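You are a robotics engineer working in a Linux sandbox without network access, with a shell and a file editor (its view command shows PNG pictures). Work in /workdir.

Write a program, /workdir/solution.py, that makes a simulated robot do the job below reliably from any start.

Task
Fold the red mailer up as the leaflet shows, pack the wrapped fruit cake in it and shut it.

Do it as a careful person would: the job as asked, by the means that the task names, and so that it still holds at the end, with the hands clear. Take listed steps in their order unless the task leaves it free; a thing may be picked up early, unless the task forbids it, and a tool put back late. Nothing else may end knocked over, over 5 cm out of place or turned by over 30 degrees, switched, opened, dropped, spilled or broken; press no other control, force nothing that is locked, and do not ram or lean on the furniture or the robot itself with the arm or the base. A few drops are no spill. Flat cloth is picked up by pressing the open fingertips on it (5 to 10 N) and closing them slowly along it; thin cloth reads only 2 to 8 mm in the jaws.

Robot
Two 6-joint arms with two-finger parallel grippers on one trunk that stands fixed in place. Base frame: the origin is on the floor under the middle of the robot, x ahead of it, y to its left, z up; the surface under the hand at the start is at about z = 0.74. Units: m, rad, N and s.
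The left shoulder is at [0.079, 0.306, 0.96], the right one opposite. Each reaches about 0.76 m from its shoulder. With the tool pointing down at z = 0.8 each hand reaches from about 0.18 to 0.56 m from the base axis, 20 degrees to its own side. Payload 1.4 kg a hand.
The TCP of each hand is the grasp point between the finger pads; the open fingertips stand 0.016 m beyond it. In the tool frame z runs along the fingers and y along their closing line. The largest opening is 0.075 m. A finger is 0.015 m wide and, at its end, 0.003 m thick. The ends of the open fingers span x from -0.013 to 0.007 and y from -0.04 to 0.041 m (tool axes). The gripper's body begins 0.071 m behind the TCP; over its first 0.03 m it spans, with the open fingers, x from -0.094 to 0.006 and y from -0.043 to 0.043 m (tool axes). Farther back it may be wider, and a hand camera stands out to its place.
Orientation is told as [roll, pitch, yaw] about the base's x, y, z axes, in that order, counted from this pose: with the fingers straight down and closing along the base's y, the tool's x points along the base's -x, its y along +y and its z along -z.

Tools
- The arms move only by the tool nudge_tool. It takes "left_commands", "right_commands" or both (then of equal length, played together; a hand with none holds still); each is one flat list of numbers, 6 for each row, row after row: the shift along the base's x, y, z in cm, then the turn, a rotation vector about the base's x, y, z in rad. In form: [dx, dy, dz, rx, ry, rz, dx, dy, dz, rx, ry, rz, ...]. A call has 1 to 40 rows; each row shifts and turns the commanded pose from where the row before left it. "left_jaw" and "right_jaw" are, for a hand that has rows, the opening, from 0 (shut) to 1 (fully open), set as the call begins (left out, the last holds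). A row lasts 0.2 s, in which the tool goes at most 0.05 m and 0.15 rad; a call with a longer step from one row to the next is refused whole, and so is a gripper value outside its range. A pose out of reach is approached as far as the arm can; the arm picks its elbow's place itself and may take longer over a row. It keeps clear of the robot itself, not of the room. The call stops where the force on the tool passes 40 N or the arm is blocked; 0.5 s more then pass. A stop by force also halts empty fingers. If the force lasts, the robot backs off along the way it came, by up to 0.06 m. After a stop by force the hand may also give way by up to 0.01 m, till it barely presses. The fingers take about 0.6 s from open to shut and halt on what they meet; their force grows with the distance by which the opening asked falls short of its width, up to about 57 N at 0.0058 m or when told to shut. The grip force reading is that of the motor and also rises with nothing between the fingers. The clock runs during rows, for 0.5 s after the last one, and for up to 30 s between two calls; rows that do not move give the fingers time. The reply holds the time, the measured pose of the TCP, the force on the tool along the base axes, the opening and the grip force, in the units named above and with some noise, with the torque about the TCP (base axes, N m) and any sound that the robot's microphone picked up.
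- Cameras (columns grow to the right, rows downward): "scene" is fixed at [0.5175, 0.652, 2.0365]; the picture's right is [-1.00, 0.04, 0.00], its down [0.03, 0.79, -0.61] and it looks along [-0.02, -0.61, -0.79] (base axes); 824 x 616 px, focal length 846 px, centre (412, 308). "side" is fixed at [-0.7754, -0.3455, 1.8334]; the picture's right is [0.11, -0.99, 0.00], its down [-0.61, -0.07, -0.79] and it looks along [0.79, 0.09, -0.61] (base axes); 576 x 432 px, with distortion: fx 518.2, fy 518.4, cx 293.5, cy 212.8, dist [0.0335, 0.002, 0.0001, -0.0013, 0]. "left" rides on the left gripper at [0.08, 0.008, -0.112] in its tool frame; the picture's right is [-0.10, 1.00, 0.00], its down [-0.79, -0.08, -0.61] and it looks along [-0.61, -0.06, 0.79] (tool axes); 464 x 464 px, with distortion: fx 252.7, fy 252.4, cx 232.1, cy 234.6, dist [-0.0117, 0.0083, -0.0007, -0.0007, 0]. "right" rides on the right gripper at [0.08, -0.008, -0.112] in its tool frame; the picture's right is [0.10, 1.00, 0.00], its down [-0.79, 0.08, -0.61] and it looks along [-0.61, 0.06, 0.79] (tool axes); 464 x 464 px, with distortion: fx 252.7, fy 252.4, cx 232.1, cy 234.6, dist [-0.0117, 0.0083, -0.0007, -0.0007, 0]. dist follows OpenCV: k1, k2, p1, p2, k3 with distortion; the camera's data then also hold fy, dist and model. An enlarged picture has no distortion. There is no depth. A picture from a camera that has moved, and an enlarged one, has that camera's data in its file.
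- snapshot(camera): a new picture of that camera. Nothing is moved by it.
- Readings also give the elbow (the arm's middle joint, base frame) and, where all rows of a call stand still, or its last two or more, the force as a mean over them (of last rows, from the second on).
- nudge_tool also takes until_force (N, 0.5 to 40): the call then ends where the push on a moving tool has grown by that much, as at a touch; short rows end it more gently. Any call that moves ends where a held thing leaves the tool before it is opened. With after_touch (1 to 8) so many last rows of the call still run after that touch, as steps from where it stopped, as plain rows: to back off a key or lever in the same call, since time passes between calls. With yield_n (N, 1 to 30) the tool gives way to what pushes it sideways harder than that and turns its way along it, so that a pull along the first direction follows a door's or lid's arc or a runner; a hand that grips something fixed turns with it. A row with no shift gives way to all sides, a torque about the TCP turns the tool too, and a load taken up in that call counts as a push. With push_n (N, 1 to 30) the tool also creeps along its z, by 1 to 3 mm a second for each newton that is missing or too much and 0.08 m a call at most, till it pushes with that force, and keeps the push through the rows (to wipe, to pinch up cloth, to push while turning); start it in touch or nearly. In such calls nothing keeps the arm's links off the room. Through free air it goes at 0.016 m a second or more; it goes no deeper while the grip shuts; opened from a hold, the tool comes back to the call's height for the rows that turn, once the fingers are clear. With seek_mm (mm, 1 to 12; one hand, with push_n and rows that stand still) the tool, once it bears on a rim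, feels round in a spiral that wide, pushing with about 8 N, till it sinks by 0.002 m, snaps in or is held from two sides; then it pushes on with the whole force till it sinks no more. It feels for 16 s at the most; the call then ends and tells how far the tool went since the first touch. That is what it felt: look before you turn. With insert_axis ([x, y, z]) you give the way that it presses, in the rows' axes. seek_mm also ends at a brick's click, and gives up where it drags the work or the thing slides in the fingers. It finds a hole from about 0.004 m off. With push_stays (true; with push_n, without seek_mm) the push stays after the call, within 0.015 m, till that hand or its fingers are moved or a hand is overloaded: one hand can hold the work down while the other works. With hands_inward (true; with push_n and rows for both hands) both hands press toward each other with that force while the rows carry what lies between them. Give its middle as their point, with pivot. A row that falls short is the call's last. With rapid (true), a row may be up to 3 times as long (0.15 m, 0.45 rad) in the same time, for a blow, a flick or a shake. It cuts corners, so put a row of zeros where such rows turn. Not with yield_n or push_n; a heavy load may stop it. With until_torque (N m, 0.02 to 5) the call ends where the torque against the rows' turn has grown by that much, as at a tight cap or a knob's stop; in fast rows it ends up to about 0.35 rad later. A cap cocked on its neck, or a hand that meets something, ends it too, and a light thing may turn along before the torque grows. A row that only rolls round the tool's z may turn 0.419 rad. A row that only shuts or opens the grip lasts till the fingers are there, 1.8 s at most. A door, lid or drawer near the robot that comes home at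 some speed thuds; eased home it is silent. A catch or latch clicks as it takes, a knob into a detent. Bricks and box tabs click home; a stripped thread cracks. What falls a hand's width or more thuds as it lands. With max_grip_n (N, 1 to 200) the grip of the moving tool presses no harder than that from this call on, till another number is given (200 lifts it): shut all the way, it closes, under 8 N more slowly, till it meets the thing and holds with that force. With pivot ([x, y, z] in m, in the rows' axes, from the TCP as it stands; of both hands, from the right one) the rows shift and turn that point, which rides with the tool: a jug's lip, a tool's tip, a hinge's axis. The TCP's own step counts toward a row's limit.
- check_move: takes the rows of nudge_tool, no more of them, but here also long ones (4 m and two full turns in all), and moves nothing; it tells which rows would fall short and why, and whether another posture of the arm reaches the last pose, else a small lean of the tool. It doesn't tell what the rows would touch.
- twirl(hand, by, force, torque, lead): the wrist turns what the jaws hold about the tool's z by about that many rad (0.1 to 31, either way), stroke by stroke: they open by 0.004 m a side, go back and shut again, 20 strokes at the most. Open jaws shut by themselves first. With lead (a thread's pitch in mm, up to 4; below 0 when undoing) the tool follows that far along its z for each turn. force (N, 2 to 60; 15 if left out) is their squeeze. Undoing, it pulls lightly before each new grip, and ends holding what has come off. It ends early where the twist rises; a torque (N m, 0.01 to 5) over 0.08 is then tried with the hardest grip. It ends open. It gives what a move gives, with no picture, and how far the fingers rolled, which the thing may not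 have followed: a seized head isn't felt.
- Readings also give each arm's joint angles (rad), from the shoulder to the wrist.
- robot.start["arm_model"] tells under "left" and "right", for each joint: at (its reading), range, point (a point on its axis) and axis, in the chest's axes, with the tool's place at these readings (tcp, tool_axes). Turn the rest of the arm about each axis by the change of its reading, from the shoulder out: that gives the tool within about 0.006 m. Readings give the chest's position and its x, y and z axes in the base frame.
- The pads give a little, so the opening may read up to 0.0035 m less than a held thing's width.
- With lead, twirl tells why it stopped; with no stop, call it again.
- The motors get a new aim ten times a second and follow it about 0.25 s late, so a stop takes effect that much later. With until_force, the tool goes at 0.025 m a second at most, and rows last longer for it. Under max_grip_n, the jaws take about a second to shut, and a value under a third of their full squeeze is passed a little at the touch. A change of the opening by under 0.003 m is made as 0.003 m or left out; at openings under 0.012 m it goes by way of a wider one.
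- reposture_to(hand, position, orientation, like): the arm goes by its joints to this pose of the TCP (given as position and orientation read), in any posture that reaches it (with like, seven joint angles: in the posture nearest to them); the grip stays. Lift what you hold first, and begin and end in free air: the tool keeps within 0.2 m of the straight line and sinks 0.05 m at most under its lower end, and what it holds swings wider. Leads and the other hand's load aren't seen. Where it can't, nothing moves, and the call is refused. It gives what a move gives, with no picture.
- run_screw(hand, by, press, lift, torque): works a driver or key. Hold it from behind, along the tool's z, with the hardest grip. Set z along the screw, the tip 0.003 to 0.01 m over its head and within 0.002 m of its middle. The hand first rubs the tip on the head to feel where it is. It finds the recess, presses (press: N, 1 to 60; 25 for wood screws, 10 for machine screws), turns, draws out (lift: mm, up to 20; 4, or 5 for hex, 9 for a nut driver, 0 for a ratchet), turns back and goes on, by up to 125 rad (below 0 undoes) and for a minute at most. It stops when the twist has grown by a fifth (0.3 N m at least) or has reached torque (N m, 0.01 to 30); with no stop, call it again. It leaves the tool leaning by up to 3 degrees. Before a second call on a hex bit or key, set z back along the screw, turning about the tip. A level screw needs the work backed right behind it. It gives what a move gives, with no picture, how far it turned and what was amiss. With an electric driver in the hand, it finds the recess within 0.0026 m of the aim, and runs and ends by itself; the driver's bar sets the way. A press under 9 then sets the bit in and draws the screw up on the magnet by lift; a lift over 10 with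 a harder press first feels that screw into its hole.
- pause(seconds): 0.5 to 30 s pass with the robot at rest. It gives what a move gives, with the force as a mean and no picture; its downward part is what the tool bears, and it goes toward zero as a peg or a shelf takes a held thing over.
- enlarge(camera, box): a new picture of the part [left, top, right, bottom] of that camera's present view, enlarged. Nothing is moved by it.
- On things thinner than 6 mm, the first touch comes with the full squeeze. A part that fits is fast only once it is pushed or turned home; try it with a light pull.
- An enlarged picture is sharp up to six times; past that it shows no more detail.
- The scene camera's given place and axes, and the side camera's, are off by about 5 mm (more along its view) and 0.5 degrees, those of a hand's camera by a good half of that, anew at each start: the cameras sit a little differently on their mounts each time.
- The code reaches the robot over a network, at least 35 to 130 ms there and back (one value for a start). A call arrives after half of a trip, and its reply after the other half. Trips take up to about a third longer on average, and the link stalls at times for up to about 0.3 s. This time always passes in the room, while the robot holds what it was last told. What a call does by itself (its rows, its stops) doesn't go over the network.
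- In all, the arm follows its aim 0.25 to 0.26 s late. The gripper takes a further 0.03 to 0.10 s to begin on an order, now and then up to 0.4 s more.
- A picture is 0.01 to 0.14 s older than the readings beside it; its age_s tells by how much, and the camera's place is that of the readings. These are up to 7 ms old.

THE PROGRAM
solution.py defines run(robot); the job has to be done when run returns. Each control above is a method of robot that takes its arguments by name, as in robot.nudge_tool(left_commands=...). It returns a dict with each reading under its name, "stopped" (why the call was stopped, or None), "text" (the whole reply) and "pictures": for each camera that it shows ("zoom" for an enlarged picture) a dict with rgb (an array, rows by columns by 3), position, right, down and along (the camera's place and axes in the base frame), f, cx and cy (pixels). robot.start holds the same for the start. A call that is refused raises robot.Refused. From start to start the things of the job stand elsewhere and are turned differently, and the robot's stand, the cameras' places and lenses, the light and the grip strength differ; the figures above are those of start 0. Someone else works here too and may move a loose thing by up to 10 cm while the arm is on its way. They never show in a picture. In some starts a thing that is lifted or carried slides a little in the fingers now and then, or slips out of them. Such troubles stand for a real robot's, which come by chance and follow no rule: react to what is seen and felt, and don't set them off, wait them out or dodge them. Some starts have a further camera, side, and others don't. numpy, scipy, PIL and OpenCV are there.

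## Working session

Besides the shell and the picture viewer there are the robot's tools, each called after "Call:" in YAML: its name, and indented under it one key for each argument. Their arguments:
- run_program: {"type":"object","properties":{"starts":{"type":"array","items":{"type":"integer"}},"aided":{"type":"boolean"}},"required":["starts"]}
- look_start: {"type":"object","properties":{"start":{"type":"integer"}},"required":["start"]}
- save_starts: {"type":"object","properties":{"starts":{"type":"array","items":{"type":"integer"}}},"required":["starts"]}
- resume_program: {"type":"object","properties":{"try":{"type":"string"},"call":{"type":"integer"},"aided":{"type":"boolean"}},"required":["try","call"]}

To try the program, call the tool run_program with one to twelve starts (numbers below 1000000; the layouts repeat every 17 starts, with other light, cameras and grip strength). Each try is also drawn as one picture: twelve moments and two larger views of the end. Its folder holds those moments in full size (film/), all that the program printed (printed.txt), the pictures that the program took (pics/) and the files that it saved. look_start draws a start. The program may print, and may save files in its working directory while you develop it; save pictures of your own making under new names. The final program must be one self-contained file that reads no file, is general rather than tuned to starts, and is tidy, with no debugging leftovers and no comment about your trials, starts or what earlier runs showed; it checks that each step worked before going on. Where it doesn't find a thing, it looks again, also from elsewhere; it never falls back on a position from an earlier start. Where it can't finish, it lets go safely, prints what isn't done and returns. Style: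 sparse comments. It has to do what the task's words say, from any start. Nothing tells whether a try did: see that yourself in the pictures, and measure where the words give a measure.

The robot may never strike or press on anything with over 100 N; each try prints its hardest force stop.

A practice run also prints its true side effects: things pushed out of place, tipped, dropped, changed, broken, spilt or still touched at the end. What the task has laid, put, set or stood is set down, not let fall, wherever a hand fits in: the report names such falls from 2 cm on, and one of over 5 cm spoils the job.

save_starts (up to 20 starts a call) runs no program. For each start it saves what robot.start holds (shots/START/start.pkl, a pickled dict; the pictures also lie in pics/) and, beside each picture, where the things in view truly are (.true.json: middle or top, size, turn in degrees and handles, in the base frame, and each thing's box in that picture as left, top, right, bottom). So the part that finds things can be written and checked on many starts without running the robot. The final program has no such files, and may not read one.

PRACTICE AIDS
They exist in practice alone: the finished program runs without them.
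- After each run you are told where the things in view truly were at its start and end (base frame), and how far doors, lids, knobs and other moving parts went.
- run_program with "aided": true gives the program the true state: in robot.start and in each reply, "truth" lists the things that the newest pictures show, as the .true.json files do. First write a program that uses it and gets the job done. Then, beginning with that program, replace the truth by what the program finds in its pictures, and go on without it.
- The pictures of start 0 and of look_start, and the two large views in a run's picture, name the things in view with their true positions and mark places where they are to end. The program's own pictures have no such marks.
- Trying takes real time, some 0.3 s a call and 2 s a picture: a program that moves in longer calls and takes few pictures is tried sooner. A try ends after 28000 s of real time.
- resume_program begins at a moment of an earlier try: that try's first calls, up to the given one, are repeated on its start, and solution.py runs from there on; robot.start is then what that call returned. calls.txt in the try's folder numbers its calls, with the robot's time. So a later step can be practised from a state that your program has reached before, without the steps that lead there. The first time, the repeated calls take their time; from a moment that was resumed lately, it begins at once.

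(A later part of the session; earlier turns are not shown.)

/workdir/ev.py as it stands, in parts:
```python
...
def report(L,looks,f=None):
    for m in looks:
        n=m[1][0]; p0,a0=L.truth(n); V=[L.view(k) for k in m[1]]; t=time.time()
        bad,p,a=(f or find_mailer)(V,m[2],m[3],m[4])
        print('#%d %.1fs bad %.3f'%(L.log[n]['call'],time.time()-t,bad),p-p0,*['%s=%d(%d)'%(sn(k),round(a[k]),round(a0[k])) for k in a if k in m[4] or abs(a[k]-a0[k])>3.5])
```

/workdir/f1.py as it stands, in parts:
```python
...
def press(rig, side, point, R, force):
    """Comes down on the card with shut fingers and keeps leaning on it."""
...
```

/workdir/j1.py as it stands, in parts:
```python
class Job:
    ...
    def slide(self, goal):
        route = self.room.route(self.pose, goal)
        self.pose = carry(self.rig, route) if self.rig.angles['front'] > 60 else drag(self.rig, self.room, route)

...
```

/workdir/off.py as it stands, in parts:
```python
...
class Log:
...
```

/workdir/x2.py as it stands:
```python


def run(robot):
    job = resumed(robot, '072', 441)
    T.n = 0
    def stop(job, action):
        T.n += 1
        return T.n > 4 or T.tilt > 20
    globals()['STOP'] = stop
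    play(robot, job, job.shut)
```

Call:
resume_program:
  try: "072_start2"
  call: 441
  aided: true

```text
start 2: the program ran to its end; ended at 1067 s after 65 calls; force stops 0; side effects: none; picture: runs/073_start2/film.png
truly, at the start (base frame, m): red mailer middle [0.37, -0.065, 0.741], turned -117.0 degrees; wrapped fruit cake middle [0.632, 0.167, 0.759], turned 20.0 degrees; red mailer inside top [0.374, -0.066, 0.743], turned -117.0 degrees; red mailer left front ear middle [0.35, 0.095, 0.741], turned to -0.0 degrees (shut 90.0, open 0.0); red mailer right outer wall middle [0.306, -0.189, 0.741], turned to 0.0 degrees (shut 90.0, open 0.0); red mailer right front ear middle [0.228, -0.14, 0.741], turned to -0.0 degrees (shut 90.0, open 0.0); red mailer right wall top middle [0.29, -0.22, 0.741], turned to 0.0 degrees (shut 90.0, open 0.0); red mailer front wall middle [0.288, -0.022, 0.741], turned to 0.0 degrees (shut 90.0, open 0.0); red mailer right inner wall middle [0.275, -0.25, 0.741], turned to 0.0 degrees (shut 90.0, open 0.0); red mailer right back ear middle [0.391, -0.224, 0.741], turned to 0.0 degrees (shut 90.0, open 0.0); red mailer left outer wall middle [0.435, 0.06, 0.741], turned to 0.0 degrees (shut 90.0, open 0.0); red mailer left wall top middle [0.451, 0.091, 0.741], turned to 0.0 degrees (shut 90.0, open 0.0); red mailer back wall middle [0.453, -0.107, 0.741], turned to -0.0 degrees (shut 90.0, open 0.0); red mailer left inner wall middle [0.466, 0.121, 0.741], turned to 0.0 degrees (shut 90.0, open 0.0); red mailer right lid wing middle [0.48, -0.256, 0.741], turned to 0.0 degrees (shut 90.0, open 0.0); red mailer lid middle [0.534, -0.149, 0.741], turned to -0.0 degrees (shut 90.0, open 0.0)
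truly, at the end (base frame, m): red mailer middle [0.404, 0.057, 0.741], turned -87.0 degrees; wrapped fruit cake middle [0.405, 0.058, 0.762], turned -87.0 degrees; red mailer inside top [0.408, 0.057, 0.743], turned -87.0 degrees; red mailer left wall top middle [0.397, 0.162, 0.805], turned to 82.3 degrees (shut 90.0, open 0.0); red mailer right wall top middle [0.41, -0.048, 0.804], turned to 93.9 degrees (shut 90.0, open 0.0); red mailer left lid wing middle [0.397, 0.154, 0.781], turned to 89.0 degrees (shut 90.0, open 0.0); red mailer right lid wing middle [0.409, -0.039, 0.781], turned to 91.1 degrees (shut 90.0, open 0.0); red mailer left outer wall middle [0.397, 0.165, 0.773], turned to 89.6 degrees (shut 90.0, open 0.0); red mailer right outer wall middle [0.41, -0.051, 0.773], turned to 89.6 degrees (shut 90.0, open 0.0); red mailer left inner wall middle [0.397, 0.158, 0.774], turned to 97.0 degrees (shut 90.0, open 0.0); red mailer right back ear middle [0.443, -0.046, 0.771], turned to 89.6 degrees (shut 90.0, open 0.0); red mailer right inner wall middle [0.41, -0.044, 0.773], turned to 85.4 degrees (shut 90.0, open 0.0); red mailer right front ear middle [0.376, -0.05, 0.772], turned to 89.6 degrees (shut 90.0, open 0.0); red mailer lid middle [0.404, 0.057, 0.804], turned to 89.6 degrees (shut 90.0, open 0.0); red mailer back wall middle [0.464, 0.061, 0.773], turned to 90.9 degrees (shut 90.0, open 0.0); red mailer tuck flap middle [0.345, 0.054, 0.775], turned to 90.0 degrees (shut 90.0, open 0.0)
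truly, parts that move: red mailer left front ear turns from 90 (shut) to 0 (open) degrees: -0 at the start, -0 to 89.6 on the way, 89.6 at the end; red mailer right outer wall turns from 90 (shut) to 0 (open) degrees: 0 at the start, 0 to 90.4 on the way, 89.6 at the end; red mailer right front ear turns from 90 (shut) to 0 (open) degrees: -0 at the start, -0 to 90 on the way, 89.6 at the end; red mailer right wall top turns from 90 (shut) to 0 (open) degrees: 0 at the start, 0 to 94.8 on the way, 93.9 at the end; red mailer front wall turns from 90 (shut) to 0 (open) degrees: 0 at the start, 0 to 91.2 on the way, 89.4 at the end; red mailer right inner wall turns from 90 (shut) to 0 (open) degrees: 0 at the start, 0 to 98.5 on the way, 85.4 at the end; red mailer right back ear turns from 90 (shut) to 0 (open) degrees: 0 at the start, 0 to 90 on the way, 89.6 at the end; red mailer left outer wall turns from 90 (shut) to 0 (open) degrees: 0 at the start, 0 to 89.6 on the way, 89.6 at the end
> crease_flap 1 114 #441 t927
   touch r[0 -103 68] e[0 0 3] F[0 0 0] w0.0 box[-2 -2 1]/0 cake[0 -1 -90]/0
   press r[-1 -108 60] e[-1 -5 -6] F[0 1 20] w0.0 Rr=93 Ri=87
   over flap l[42 67 247] e[-1 -2 0] F[-2 1 -2] w63.7
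   creased l[106 56 168] e[-1 1 2] F[-3 2 3] w2.2 fl=111 li=-29 Rr=95 Ri=86 ba=85
   relaxed l[39 56 196] e[-2 1 1] F[0 -1 1] w2.2 fl=60 li=-1 ba=91
   let go l[-6 67 223] e[-1 -5 1] F[0 -1 -1] w50.2
look #461 bad 0.069 [403 51 2] err [1.7 1.7 0.1] li=1(-1) fl=56(60) Rr=81(94) Ri=99(86)
> crease_lid 1 #461 t969
   touch r[-1 -102 67] e[-1 1 2] F[0 0 0] w0.0
   press r[-2 -108 60] e[-2 -5 -5] F[1 2 19] w0.0
   behind l[83 -18 166] e[-2 -3 1] F[0 0 0] w0.0
   lid l[-40 -17 81] e[-1 -2 2] F[1 1 2] w0.0 li=80
   eased l[7 -16 152] e[-1 -1 1] F[-2 0 1] w0.0 li=50
look #478 bad 0.000 [403 52 2] err [1.6 2.1 -0.9] li=47(50)
> tuck_flap 1 #478 t1010
   touch r[-1 -103 67] e[-1 0 2] F[1 0 0] w0.0
   press r[-4 -107 59] e[-4 -4 -7] F[0 1 21] w0.0
   on flap l[-59 -15 142] e[-2 0 0] F[0 0 1] w0.0
   (60, 70) l[-70 -16 110] e[0 -1 2] F[0 1 2] w0.0 r[-3 -106 59] e[-3 -3 -6] F[-1 -1 23] w0.0 fl=64 li=58
   (64, 80) l[-68 -14 96] e[0 1 1] F[-2 0 1] w0.0 r[-4 -106 60] e[-4 -3 -6] F[1 1 20] w0.0 fl=75 li=62
   (61, 90) l[-62 -14 99] e[0 1 1] F[-3 1 1] w0.0 r[-5 -106 59] e[-5 -3 -6] F[1 -1 20] w0.0 fl=82
   (57, 100) l[-54 -14 104] e[2 1 1] F[-2 -1 2] w0.0 r[-5 -106 59] e[-5 -3 -6] F[2 -2 21] w0.0 fl=93 li=58 ba=89
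   (57, 108) l[-50 -14 103] e[3 1 2] F[-4 1 1] w0.0 r[-6 -107 58] e[-6 -4 -7] F[2 -1 20] w0.0 fl=101
   (64, 108) l[-52 -14 89] e[4 1 3] F[-3 0 2] w0.0 r[-7 -107 58] e[-7 -4 -7] F[3 -1 20] w0.0 fl=104 li=64
   (72, 105) l[-55 -13 74] e[5 2 3] F[-3 0 1] w0.0 r[-7 -107 58] e[-7 -4 -7] F[3 -1 20] w0.0 li=72
   eased l[-77 -17 77] e[-2 -2 0] F[1 -2 0] w0.0 r[-3 -106 60] e[-3 -3 -6] F[1 1 21] w0.0 fl=101
   off l[-77 -2 134] e[-2 -2 -1] F[0 -1 0] w0.0
   down l[-49 0 74] e[-4 0 0] F[-1 1 2] w0.0 fl=93 li=86 fr=90
   shut l[-55 3 65] e[-7 3 -4] F[-1 1 1] w0.0 fl=90 li=90 ba=91
   eased l[-51 -3 87] e[-3 -3 0] F[0 1 0] w0.0
   up l[-72 60 160] e[-2 0 0] F[0 0 0] w0.0
look #506 bad 0.000 [403 51 2] err [1.5 1.8 -0.0] li=90(90) fl=90(90)
DONE
```

View /workdir/runs/073_start2/film.png

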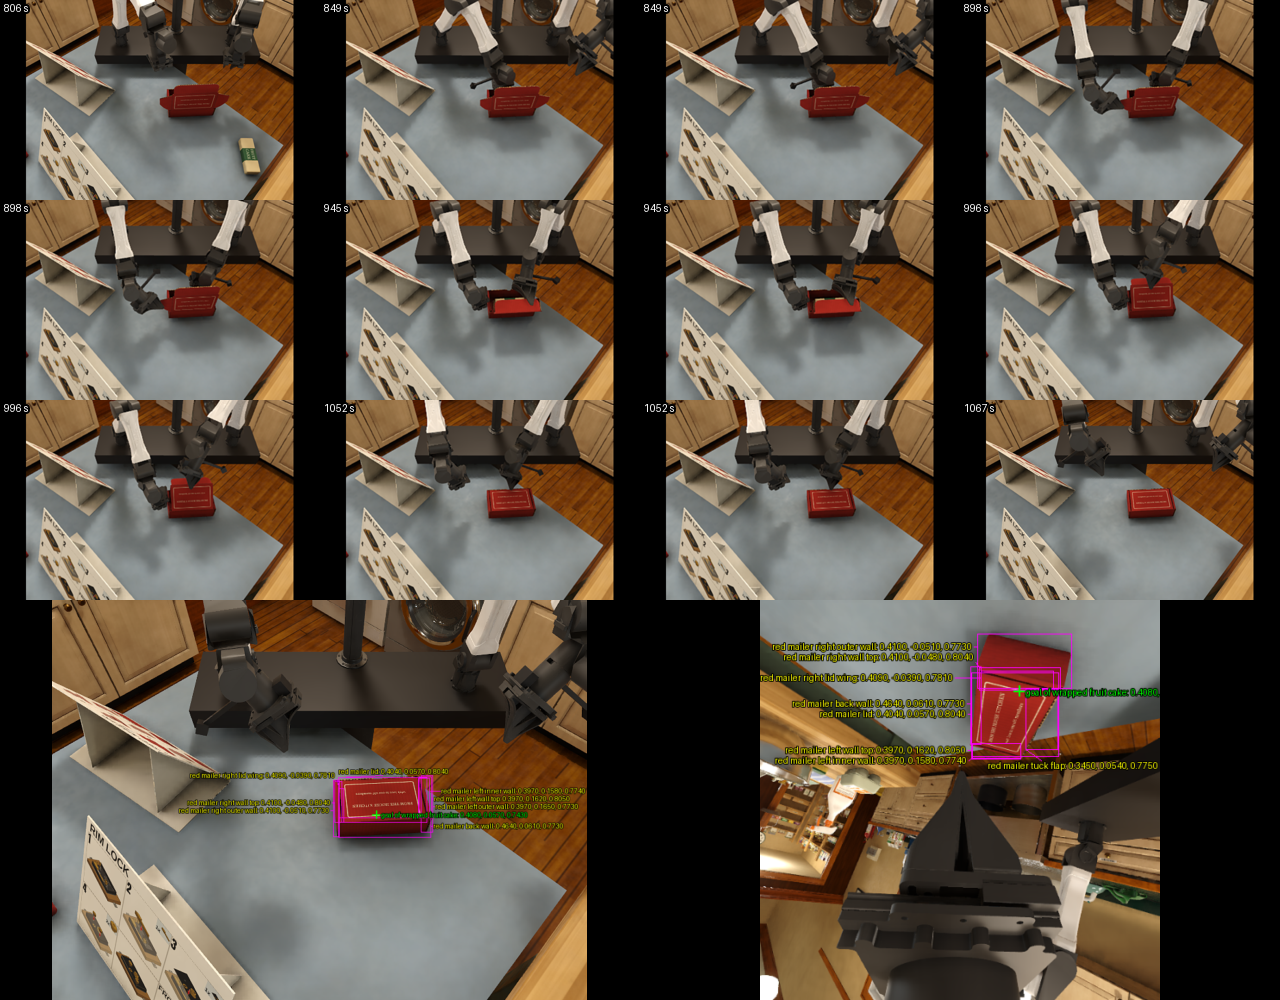

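```bash
cd /workdir
cat lays.py | head -40; sed -n 1,200p syn.py | head -50; python3 dry.py 0 1 2 3 4 5 6 7 8 9 10 11 12 13 14 15 16 2>&1 | cut -c1-260
```

```text
LAY=[((430,-214),-18,(595,74),165),((358,-214),-53,(609,-36),161),((370,-65),-27,(632,167),20),((341,-158),-76,(635,112),115),((393,-225),-47,(688,-159),73),((300,-205),-46,(687,44),-79),((331,-74),-28,(676,14),-59),((331,-106),-77,(541,62),173),((315,-165),-41,(610,103),-93),((348,-250),-14,(607,118),-55),((370,-122),-16,(666,137),6),((434,-155),-28,(615,187),133),((383,39),-51,(694,6),-96),((450,-54),-75,(561,253),-61),((388,-13),-22,(745,204),-23),((429,-88),-44,(598,229),130),((302,-111),-35,(535,40),-85)]
ROOM=[(200,710,735,-30),(200,665,630,-90),(93,763,440,-10),(200,770,660,0),(250,710,610,-70),(195,710,665,-50),(160,840,620,50),(115,665,600,-70),(155,710,565,-55),(196,718,750,-20),(210,738,640,-40),(305,410,700,-350),(120,835,430,40),(88,811,620,70),(145,860,500,100),(90,810,565,70),(100,725,500,-55)]
"""synthetic rooms + 3D clearances"""
exec(open('rec.py').read().split("if __name__")[0])
for f in ('p1.py','p2.py','p3.py'): exec(open(f).read())
from lays import *
def frame(i): return (heading(0),heading(90)) if i==11 else (heading(-45),heading(45))
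def synth(i):
    u,v=frame(i); ue,vc,lu,lv=ROOM[i]; U,V=MAP@u,MAP@v; pose=np.r_[LAY[i][0],LAY[i][1]].astype(float); cake=np.r_[LAY[i][2],LAY[i][3]].astype(float)
    t=(U>ue)&(V<vc)&~((U>lu)&(U<lu+200)&(V<lv)&(V>lv-400))&~((U>ue+622)&(V>vc-710)&(V<vc-290))&~area([*placed(OUTLINE,pose),*placed(CAKE_OUTLINE,cake)])
    return Room(t*5.,~t*5.,pose,cake),pose,cake
def gaps(i,P):
    u,v=frame(i); ue,vc,lu,lv=ROOM[i]; U,V,H=P@u,P@v,P[:,2]; s,c=np.sin(.44),np.cos(.44)
    a,n=(U-lu)*s+H*c,(U-lu)*c-H*s
    leaf=np.sqrt(n**2+(a-np.clip(a,0,290))**2+np.maximum(V-lv,0)**2); k=leaf.argmin(); hit=(leaf<6)
    return (leaf.min() if not hit.any() else (V[hit]-lv).min()),np.where((V>vc)&(H<110),-np.minimum(V-vc,110-H),np.hypot(np.maximum(vc-V,0),np.maximum(H-110,0))).min(),np.hypot(np.maximum(ue+622-U,0),np.maximum(V-vc+290,0)).min(),np.hypot(np.maximum(P[:,0]-170,0),np.maximum(np.maximum(np.abs(H-100)-25,np.abs(P[:,1])-420),0)).min()
def cloud(log,steps=None):
    o=[]
    for step,tag,h,a,b,w,*_ in log:
        if steps and not steps(step): continue
        for p,R in between(a,b,max(1,int(np.linalg.norm(a[0]-b[0])/20))):
            W=np.vstack([hand_points(w)[::3]@R.T+p,wrist_points(h,p,R,((390,0),))]); o.append(W[(np.abs(W[:,1])>220)|(W[:,0]>200)|(W[:,0]<-130)])
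    return np.unique(np.round(np.vstack(o)/4),axis=0)*4
if __name__=='__main__':
    import time
    D=pickle.load(open('/tmp/maps.pkl','rb'))
    for i,(yes,no,p) in {}.items():
        t=time.time(); r=Room(yes,no,p,np.r_[LAY[i][2],LAY[i][3]].astype(float)); print('real',i,r.angle,'%.0f'%r.offset,ROOM[i][0],*r.goals.values(),r.lifter,'%.1fs'%(time.time()-t))
    L={s:record(LEFT,s,s)[0] for s in SIDES}; ST_={'edge':('front',),'lift':('lift','back')}; ST_['work']=tuple({l[0] for l in L[1]}-{'front','lift','back'})
    C={(k,s):cloud(L[s],lambda n:n in ST_[k]) for k in ST_ for s in SIDES}
    for i in range(17):
        r,pose,cake=synth(i); o=[]
        for k,g in r.goals.items():
            s=r.lifter if k=='lift' else 1 if g[1]>0 else -1; m=margins([l for l in L[s] if l[0] in ST_[k]],*g)
            o+=[g,np.array(gaps(i,laid(C[k,s],g)-TABLE*Z)).clip(None,99),'|']
        need=r.needed(pose,{k:r.goals[k] for k in ('edge','lift')}); lat=r.needed(r.goals['lift'],{'work':r.home}); sh={s:AR[s].points[0] for s in SIDES}; side,spot=r.parking(cake,need,{s:AR[s].points[0] for s in SIDES}); P=placed(CAKE_OUTLINE,spot)
        print(i,NAME[r.lifter][0],*o,'cake %.0f'%need(placed(CAKE_OUTLINE,cake)).min(),NAME[side][0],spot,'%.0f %.0f %.0f'%(need(P).min(),lat(P).min(),r.clear(P).min()),r.parking(spot,lat,sh) if lat(P).min()<10 else '','route %.0f'%r.clear(placed(OUTLINE,r.route(pose,r.goals['edge'])[1:])).min())
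0: cake [656. 134. 164.] box [371. -69. -28.]Trying again: a finger slid off the card
 box [392. -57.   0.]Trying again: a finger slid off the card
Trying again: a finger slid off the card
Trying again: a finger slid off the card
 DONE calls 313 t 792
1: cake [656. 134. 164.]Trying again: a finger slid off the card
 box [ 358. -214.  -53.]Trying again: a finger slid off the card
 box [ 358. -214.  -53.]Trying again: a finger slid off the card
 box [ 358. -214.  -53.]Trying again: a finger slid off the card
 box [ 358. -214.  -53.]Trying again: a finger slid off the card
 box [ 358. -214.  -53.]Trying again: a finger slid off the card
 box [ 358. -214.  -53.]Trying again: a finger slid off the card
 box [ 358. -214.  -53.]Trying again: a finger slid off the card
 box [ 358. -214.  -53.]Trying again: a finger slid off the card
 box [ 358. -214.  -53.]Trying again: a finger slid off the card
 box [ 358. -214.  -53.]Trying again: a finger slid off the card
 box [ 358. -214.  -53.] GAVE UP the mailer and the cake could not be put in place
2: cake [656. 246.  -5.] box [374.  84. -26.]Trying again: a finger slid off the card
 box [392.  42.   0.]Trying again: a finger slid off the card
Trying again: a finger slid off the card
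Trying again: a finger slid off the card
 DONE calls 313 t 795
3: cake [656. 134. 164.]Trying again: a finger slid off the card
 box [ 341. -158.  -76.]Trying again: a finger slid off the card
 box [ 341. -158.  -76.]Trying again: a finger slid off the card
 box [ 341. -158.  -76.]Trying again: a finger slid off the card
 box [ 341. -158.  -76.]Trying again: a finger slid off the card
 box [ 341. -158.  -76.]Trying again: a finger slid off the card
 box [ 341. -158.  -76.]Trying again: a finger slid off the card
 box [ 341. -158.  -76.]Trying again: a finger slid off the card
 box [ 341. -158.  -76.]Trying again: a finger slid off the card
 box [ 341. -158.  -76.]Trying again: a finger slid off the card
 box [ 341. -158.  -76.]Trying again: a finger slid off the card
 box [ 341. -158.  -76.] GAVE UP the mailer and the cake could not be put in place
4: turned cake [ 688. -159.   33.] cake [685. -48.  18.] cake [685. -48.  18.] cake [685. -48.  18.] cake [685. -48.  18.] cake [685. -48.  18.] cake [685. -48.  18.] cake [685. -48.  18.] cake [685. -48.  18.] cake [685. -48.  18.] cake [685. -48.  18.] cake 
5: turned cake [687.  44. -39.] cake [656. 142. -15.] box [377. -57. -26.]Trying again: a finger slid off the card
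 box [392. -51.   0.]Trying again: a finger slid off the card
Trying again: a finger slid off the card
Trying again: a finger slid off the card
 DONE calls 319 t 809
6: cake [656. 190. -10.] box [374. -12. -26.]Trying again: a finger slid off the card
 box [392.  -3.   0.]Trying again: a finger slid off the card
Trying again: a finger slid off the card
Trying again: a finger slid off the card
 DONE calls 313 t 790
7: cake [656. 150. 166.]Trying again: a finger slid off the card
 box [ 331. -106.  -77.]Trying again: a finger slid off the card
 box [ 331. -106.  -77.]Trying again: a finger slid off the card
 box [ 331. -106.  -77.]Trying again: a finger slid off the card
 box [ 331. -106.  -77.]Trying again: a finger slid off the card
 box [ 331. -106.  -77.]Trying again: a finger slid off the card
 box [ 331. -106.  -77.]Trying again: a finger slid off the card
 box [ 331. -106.  -77.]Trying again: a finger slid off the card
 box [ 331. -106.  -77.]Trying again: a finger slid off the card
 box [ 331. -106.  -77.]Trying again: a finger slid off the card
 box [ 331. -106.  -77.]Trying again: a finger slid off the card
 box [ 331. -106.  -77.] GAVE UP the mailer and the cake could not be put in place
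8: cake [656. 198. -10.] box [371.  -6. -28.]Trying again: a finger slid off the card
 box [392.   0.   0.]Trying again: a finger slid off the card
Trying again: a finger slid off the card
Trying again: a finger slid off the card
 DONE calls 313 t 791
9: cake [664. 198. -10.] box [377. -60. -26.]Trying again: a finger slid off the card
 box [392. -54.   0.]Trying again: a finger slid off the card
Trying again: a finger slid off the card
Trying again: a finger slid off the card
 DONE calls 313 t 792
10: box [377. -81. -26.]Trying again: a finger slid off the card
 box [395. -69.   0.]Trying again: a finger slid off the card
Trying again: a finger slid off the card
Trying again: a finger slid off the card
 DONE calls 302 t 768
11: cake [656. 198. 170.] box [404.   0.   0.]Trying again: a finger slid off the card
Trying again: a finger slid off the card
Trying again: a finger slid off the card
Trying again: a finger slid off the card
 DONE calls 303 t 774
12: turned cake [ 694.    6. -136.] cake [ 616. -282. -178.] box [371.  42. -28.]Trying again: a finger slid off the card
 box [392.  48.   0.] box [404.  72.  -2.]Trying again: a finger slid off the card
Trying again: a finger slid off the card
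Trying again: a finger slid off the card
Trying again: a finger slid off the card
Trying again: a finger slid off the card
 DONE calls 326 t 787
13: cake [664. 278.  -2.]Trying again: a finger slid off the card
 box [450. -54. -75.]Trying again: a finger slid off the card
 box [450. -54. -75.]Trying again: a finger slid off the card
 box [450. -54. -75.]Trying again: a finger slid off the card
 box [450. -54. -75.]Trying again: a finger slid off the card
 box [450. -54. -75.]Trying again: a finger slid off the card
 box [450. -54. -75.]Trying again: a finger slid off the card
 box [450. -54. -75.]Trying again: a finger slid off the card
 box [450. -54. -75.]Trying again: a finger slid off the card
 box [450. -54. -75.]Trying again: a finger slid off the card
 box [450. -54. -75.]Trying again: a finger slid off the card
 box [450. -54. -75.] GAVE UP the mailer and the cake could not be put in place
14: box [371.   6. -28.]Trying again: a finger slid off the card
 box [392.  18.   0.] box [425.  66.  -6.]Trying again: a finger slid off the card
Trying again: a finger slid off the card
 cake [696. 190. -10.] cake [696. 190. -10.] cake [696. 190. -10.] cake [696. 190. -10.] cake [696. 190. -10.] GAVE UP the cake could not be packed
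15: cake [664. 254. 176.]Trying again: a finger slid off the card
 box [429. -88. -44.]Trying again: a finger slid off the card
 box [429. -88. -44.]Trying again: a finger slid off the card
 box [429. -88. -44.]Trying again: a finger slid off the card
 box [429. -88. -44.]Trying again: a finger slid off the card
 box [429. -88. -44.]Trying again: a finger slid off the card
 box [429. -88. -44.]Trying again: a finger slid off the card
 box [429. -88. -44.]Trying again: a finger slid off the card
 box [429. -88. -44.]Trying again: a finger slid off the card
 box [429. -88. -44.]Trying again: a finger slid off the card
 box [429. -88. -44.]Trying again: a finger slid off the card
 box [429. -88. -44.] GAVE UP the mailer and the cake could not be put in place
16: cake [656. 198. -10.] box [374.  72. -26.]Trying again: a finger slid off the card
 box [392.   0.   0.]Trying again: a finger slid off the card
Trying again: a finger slid off the card
Trying again: a finger slid off the card
 DONE calls 313 t 795
```

```bash
cd /workdir && ls && wc -l k1.py f1.py p1.py p2.py p3.py f2.py p4.py j1.py dev.py x1.py x2.py && cat k1.py
```

```text
b.sh
cal2.pkl
cal3.pkl
calfit.py
col.py
dev.py
dev2.py
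dry.py
ev.py
f1.py
f2.py
fake.py
fing.py
ik.py
j1.py
k1.py
lay.py
lays.py
lib0.py
lib1.py
mom.py
mont.py
off.py
old
p1.py
p2.py
p3.py
p4.py
pics
reach.py
rec.py
rect0.py
room.py
runs
s1.py
s2.py
s3.py
s4.py
s5.py
s6.py
s7.py
shots
solution.py
st2.py
start0
stiff.py
stiff2.py
syn.py
t10.py
t11.py
t12.py
t13.py
t14.py
t15.py
t16.py
t17.py
t18.py
t19.py
t20.py
t21.py
t22.py
t23.py
t3.py
t4.py
t5.py
t6.py
t7.py
t8.py
t9.py
top.py
v
vis0.py
x1.py
x2.py
x3.py
x4.py
  310 k1.py
  358 f1.py
  144 p1.py
   88 p2.py
  149 p3.py
  128 f2.py
  128 p4.py
  184 j1.py
  115 dev.py
    5 x1.py
   10 x2.py
 1619 total
"""Folds the red mailer, packs the fruit cake and shuts the lid.

Hand poses are those of the fingertips, in mm and degrees, in the mailer's frame:
origin on the table under the middle of its floor, x toward the lid, y to the left.
"""
from contextlib import suppress
from itertools import takewhile

import cv2
import numpy as np
from scipy import ndimage
from scipy.optimize import least_squares
from scipy.spatial.transform import Rotation

LEFT, RIGHT = 1, -1
SIDES = (LEFT, RIGHT)
NAME = {LEFT: 'left', RIGHT: 'right'}
JOINTS = [0, 1, 3, 4, 5, 6]
STIFFNESS = np.array([250, 300, 350, 22, 14, 10.0])
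ARM_ERRORS = np.r_[np.radians([3] * 6), 2, 2, 2, np.radians([0.4] * 3), 3, 3, 3, np.radians([0.3] * 3), 0.007]
STRETCHED = np.array([0, 0, np.pi / 2, 0, np.pi / 2, 0])
DOWN = np.diag([-1.0, 1, -1])
X, Y, Z = np.eye(3)
TIP = 16.0
JAWS = 75.0
TABLE = 740.0
BASE = np.zeros(3)
SHIFT = 0.5


class Trouble(Exception):
    pass


def rot(vector):
    return cv2.Rodrigues(np.array(vector, float))[0]


def turn(axis, degrees):
    return rot(np.asarray(axis) * np.radians(degrees))


def rotvec(matrix):
    return Rotation.from_matrix(matrix).as_rotvec()


def heading(degrees):
    return turn(Z, degrees)[:, 0]


def hand(side, boom, lean=0.0, toward=90.0):
    """Tool axes with the camera boom at an azimuth and the hand leaning toward another; mirrored for RIGHT."""
    return turn(heading(side * toward + 90), lean) @ turn(Z, side * boom - 180) @ DOWN


def at(side, x, y, z):
    return np.array([x, side * y, z], float)


def unit(vector):
    return np.asarray(vector, float) / np.linalg.norm(vector)


def push(force, offset):
    """The wrench of a force that the hand exerts at an offset from its fingertips."""
    return np.r_[force, np.cross(np.asarray(offset) / 1000, force)]


def picture_axes(picture):
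    return Rotation.from_matrix(np.array([picture[k] for k in ('right', 'down', 'along')]).T).as_matrix()


class Arm:
    """Kinematics in the base frame (mm), with the joint offsets that the calibration finds."""

    def __init__(self, start, side):
        model, chest = start['arm_model'][NAME[side]], np.array(start['chest position'])
        axes = np.array(model['axis'])[JOINTS]
        self.zero = np.array(model['at'])[JOINTS]
        self.limits = np.array(model['range'])[JOINTS]
        self.points = (np.array(model['point'])[JOINTS] + chest) * 1000
        self.axes = axes / np.linalg.norm(axes, axis=1)[:, None]
        self.tcp = (np.array(model['tcp']) + chest) * 1000
        self.tool = Rotation.from_matrix(np.array(model['tool_axes']).T).as_matrix()
        picture = start['pictures'][NAME[side]]
        self.eye = self.tool.T @ (np.array(picture['position']) * 1000 - self.tcp) - TIP * Z
        self.gaze = self.tool.T @ picture_axes(picture)
        self.tcp, self.tool, self.points, self.axes = self.chain(STRETCHED)
        self.zero = STRETCHED
        self.correct(np.zeros(len(ARM_ERRORS)))

    def correct(self, errors):
        self.errors = errors
        self.offsets, self.shift, tilt, self.mount, twist, (self.depth,) = np.split(errors * ARM_ERRORS, [6, 9, 12, 15, 18])
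        self.tilt, self.twist = rot(tilt), rot(twist)

    def chain(self, q):
        R, t, points, axes = np.eye(3), np.zeros(3), [], []
        for point, axis, angle in zip(self.points, self.axes, q - self.zero):
            point, axis = R @ point + t, R @ axis
            points.append(point)
            axes.append(axis)
            step = rot(axis * angle)
            R, t = step @ R, step @ (t - point) + point
        return R @ self.tcp + t, R @ self.tool, np.array(points), np.array(axes)

    def pose(self, readings):
        """Where the fingertips truly are, and the tool's axes."""
        tcp, R = self.chain(readings + self.offsets)[:2]
        return self.points[0] + self.shift + self.tilt @ (tcp + TIP * R[:, 2] - self.points[0]), self.tilt @ R

    def camera(self, readings):
        tip, R = self.pose(readings)
        return tip + R @ (self.eye + self.mount), R @ self.twist @ self.gaze

    def give(self, q, wrench):
        """How far the soft joints yield while the fingertips exert a wrench."""
        tcp, R, points, axes = self.chain(q)
        return (np.cross(axes, (tcp + TIP * R[:, 2] - points) / 1000) @ wrench[:3] + axes @ wrench[3:]) / STIFFNESS

    def posture(self, tip, R):
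        """Joint angles that put the fingertips there, or None."""
        P, sign = self.points, np.sign(self.axes.sum(1))
        knuckle = np.array([P[4, 0], P[0, 1], P[5, 2]])
        whole = R @ self.tool.T
        wrist = tip - R[:, 2] * TIP - whole @ (self.tcp - knuckle) - P[0]
        swing = np.arctan2(wrist[1], wrist[0])
        pitch, yaw, roll = Rotation.from_matrix(rot(-swing * Z) @ whole).as_euler('YZX')
        upper, fore, last = (complex(v[2], v[0]) for v in (P[2] - P[1], P[3] - P[2], knuckle - P[3]))
        span = complex(wrist[2] + P[0, 2] - P[1, 2], np.hypot(*wrist[:2]) + P[0, 0] - P[1, 0]) - last * np.exp(1j * pitch)
        cosine = (abs(span) ** 2 - abs(upper) ** 2 - abs(fore) ** 2) / (2 * abs(upper) * abs(fore))
        if abs(cosine) > 0.985:
            return None
        elbow = np.arccos(cosine) - np.angle(fore / upper)
        shoulder = np.angle(span / (upper + fore * np.exp(1j * elbow)))
        return sign * [swing, shoulder, elbow, (pitch - shoulder - elbow + np.pi) % (2 * np.pi) - np.pi, yaw, roll] + STRETCHED

    def solve(self, tip, R):
        """The readings at which the fingertips are truly there, or None."""
        q = self.posture(self.points[0] + (tip - self.shift - self.points[0]) @ self.tilt, self.tilt.T @ R)
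        return q - self.offsets if q is not None and self.margin(q - self.offsets) > 0.03 else None

    def joints_of(self, picture):
        R = picture_axes(picture) @ self.gaze.T
        return self.posture(np.array(picture['position']) * 1000 - R @ self.eye, R)

    def margin(self, q):
        return min((q - self.limits[:, 0]).min(), (self.limits[:, 1] - q).min())


def mirrored(points):
    return [(x, -y) for x, y in points]


def symmetric(points):
    return points + mirrored(points)[::-1]


def blank():
    """The panels of the die-cut card: parent, a point of the crease, the crease's axis, outline."""
    panels = {
        'floor': (None, (0, 0), Z, symmetric([(-61.5, 108.2), (61.5, 108.2)])),
        'front': ('floor', (-61.5, 0), Y, symmetric([(-114, 3), (-118, 9), (-124, 10.6), (-124, 105), (-61.5, 105)])),
        'back': ('floor', (61.5, 0), -Y, symmetric([(61.5, 105), (124.6, 105)])),
        'lid': ('back', (124.6, 0), -Y, symmetric([(124.6, 96.6), (243.6, 96.6)])),
        'flap': ('lid', (243.6, 0), -Y, symmetric([(243.6, 91.6), (277, 91.6), (286, 90), (293, 85), (297.5, 78), (299, 70)])),
    }
    ear = [(64.3, 105), (64.3, 157), (68, 161), (106.5, 161), (120.3, 136), (122, 105)]
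    inner = [(58.7, 178), (55.8, 237.5), (44, 237.5), (42, 240.5), (22, 240.5), (20, 237.5)]
    wing = [(127, 96.6), (128, 104), (133, 115), (143, 126), (158, 138), (177, 149.7), (218, 149.7), (236.5, 96.6)]
    for s in SIDES:
        for name, parent, crease, outline in (
                ('front ear', 'front', 105, [(-x, y) for x, y in ear]),
                ('back ear', 'back', 105, ear),
                ('outer', 'floor', 108.2, [(-62.7, 108.2), (-62.7, 171.3), (62.7, 171.3), (62.7, 108.2)]),
                ('rim', ('outer', s), 171.3, [(-58.7, 171.3), (-58.7, 178), (58.7, 178), (58.7, 171.3)]),
                ('inner', ('rim', s), 178, inner + [(-x, y) for x, y in inner[::-1]]),
                ('wing', 'lid', 96.6, wing)):
            panels[name, s] = (parent, (0, s * crease), s * X, outline if s > 0 else mirrored(outline))
    return panels


PANELS = blank()
CARD = 3.0


def placement(panel, angles):
    """Rotation and shift that take a point of the flat card to where the folds have brought it."""
    parent, crease, axis, _ = PANELS[panel]
    if parent is None:
        return np.eye(3), np.zeros(3)
    R, t = placement(parent, angles)
    fold, crease = turn(axis, angles.get(panel, 0)), np.r_[crease, CARD / 2]
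    return R @ fold, R @ (crease - fold @ crease) + t


def on(panel, point, angles):
    R, t = placement(panel, angles)
    return np.asarray(point, float) @ R.T + t


class Hands:
    """Moves both hands along paths given in the mailer's frame."""

    def __init__(self, robot, start):
        self.robot, self.reply, self.clicks = robot, robot.start, 0
        self.angles = dict.fromkeys(PANELS, 0.0)
        self.arms = {s: Arm(start, s) for s in SIDES}
        self.origin, self.axes = TABLE * Z, np.eye(3)
        self.sync()

    def read(self, side, what):
        return self.reply[f'{NAME[side]}_{what}']

    def joints(self, side):
        return np.array(self.read(side, 'joint angles'))[JOINTS]

    def opening(self, side):
        return self.read(side, 'opening') * 1000

    def tip(self, side):
        tip, R = self.arms[side].pose(self.joints(side))
        return self.axes.T @ (tip - self.origin), self.axes.T @ R

    def sync(self):
        self.sent = {s: (np.array(self.read(s, 'position')) * 1000,
                         Rotation.from_euler('xyz', self.read(s, 'orientation')).as_matrix() @ DOWN) for s in SIDES}
        self.aim_here()

    def aim_here(self):
        self.aim = {s: (*self.tip(s), np.zeros(6)) for s in SIDES}

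    def set_frame(self, pose):
        origin, axes = np.r_[pose[:2], TABLE], turn(Z, pose[2])
        change, shift = axes.T @ self.axes, axes.T @ (self.origin - origin)
        self.aim = {s: (change @ p + shift, change @ R, np.r_[change @ w[:3], change @ w[3:]])
                    for s, (p, R, w) in self.aim.items()}
        self.origin, self.axes = origin, axes

    def solve(self, side, point, R, slack=0):
        """Joint readings for a pose, or None; the hand may turn by the slack to get there."""
        arm, point = self.arms[side], self.origin + self.axes @ point
        across = unit(np.cross(point - arm.points[0], Z))
        turns = ((0, Z), *((sign * angle, axis) for angle in range(2, slack + 1, 2)
                           for axis in (across, np.cross(across, Z), Z) for sign in (1, -1)))
        found = (arm.solve(point, turn(axis, angle) @ self.axes @ R) for angle, axis in turns)
        return next((q for q in found if q is not None), None)

    def reaches(self, side, *path):
        """Whether the arm gets to all these poses, and a little beyond."""
        beyond = self.origin - self.arms[side].points[0]
        return all(self.solve(side, point + spare * unit(point + beyond @ self.axes), R) is not None
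                   for point, R in path for spare in (0, 6))

    def postures(self, side, start, goal, count):
        """Joint angles along a straight move, or along a move by the joints where that leaves the arm's reach."""
        (p0, R0), (p, R) = start, goal
        spin, shares = rotvec(R @ R0.T), np.arange(count + 1) / count
        angles = [self.solve(side, p0 + f * (p - p0), rot(f * spin) @ R0, 18) for f in shares]
        if angles[-1] is None:
            raise Trouble(f'the {NAME[side]} hand cannot reach {np.round(p)}')
        if any(q is None for q in angles[1:]):
            first = self.joints(side) if angles[0] is None else angles[0]
            angles = [first + f * (angles[-1] - first) for f in shares]
        return zip(shares[1:], angles[1:])

    def rows(self, side, path, step):
        arm, rows, sent, (p0, R0, w0) = self.arms[side], [], self.sent[side], self.aim[side]
        for p, R, *wrench in path:
            p, R = p0 if p is None else np.array(p, float), R0 if R is None else R
            w = np.r_[wrench[0], 0, 0, 0][:6] if wrench else np.zeros(6)
            count = int(max(np.linalg.norm(p - p0) / step, np.linalg.norm(rotvec(R @ R0.T)) / min(0.13, step / 120),
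                            np.linalg.norm((w - w0)[:3]) / 5)) + 1
            for f, q in self.postures(side, (p0, R0), (p, R), count):
                load = ((w0 + f * (w - w0)).reshape(2, 3) @ self.axes.T).ravel()
                new = arm.chain(q + arm.give(q, load))[:2]
                row = np.r_[(new[0] - sent[0]) / 10, rotvec(new[1] @ sent[1].T)]
                parts = int(max(np.linalg.norm(row[:3]) / 4.9, np.linalg.norm(row[3:]) / 0.148)) + 1
                rows += [(row / parts).tolist()] * parts
                sent = new
            p0, R0, w0 = p, R, w
        return rows, sent, (p0, R0, w0)

    def move(self, paths, step=40, hold=0, jaws=None, force=200, carrying=False):
        """Runs a path of (point, axes[, wrench]) for one hand or both; None keeps the point or axes."""
        plans = {s: self.rows(s, path, step) for s, path in paths.items()}
        count = max(len(plan[0]) for plan in plans.values()) + hold
        options = {} if jaws is None else {'max_grip_n': force, **{f'{NAME[s]}_jaw': jaws / JAWS for s in paths}}
        for s, (_, sent, aim) in plans.items():
            self.sent[s], self.aim[s] = sent, aim
        for first in range(0, count, 40):
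            for s, (rows, _, _) in plans.items():
                options[f'{NAME[s]}_commands'] = sum((rows + [[0.0] * 6] * count)[first:min(count, first + 40)], [])
            self.reply, options = self.robot.nudge_tool(**options), {}
            self.clicks += self.reply['text'].count('click')
            if self.reply['stopped'] or 'out of reach' in self.reply['text']:
                aims = dict(self.aim)
                self.sync()
                if 'left the tool' in self.reply['text'] and not carrying:
                    return self.move({s: [aims[s]] for s in SIDES}, step=10, hold=hold, carrying=True)
                raise Trouble(self.reply['stopped'] or 'an arm fell short of its aim')

    def go(self, side, *path, **options):
        self.move({side: path}, **options)

    def grip(self, side, opening, force=200, hold=4):
        self.go(side, self.aim[side], jaws=opening, force=force, hold=hold)

    def wait(self, seconds):
        self.reply = self.robot.pause(seconds=seconds)
```

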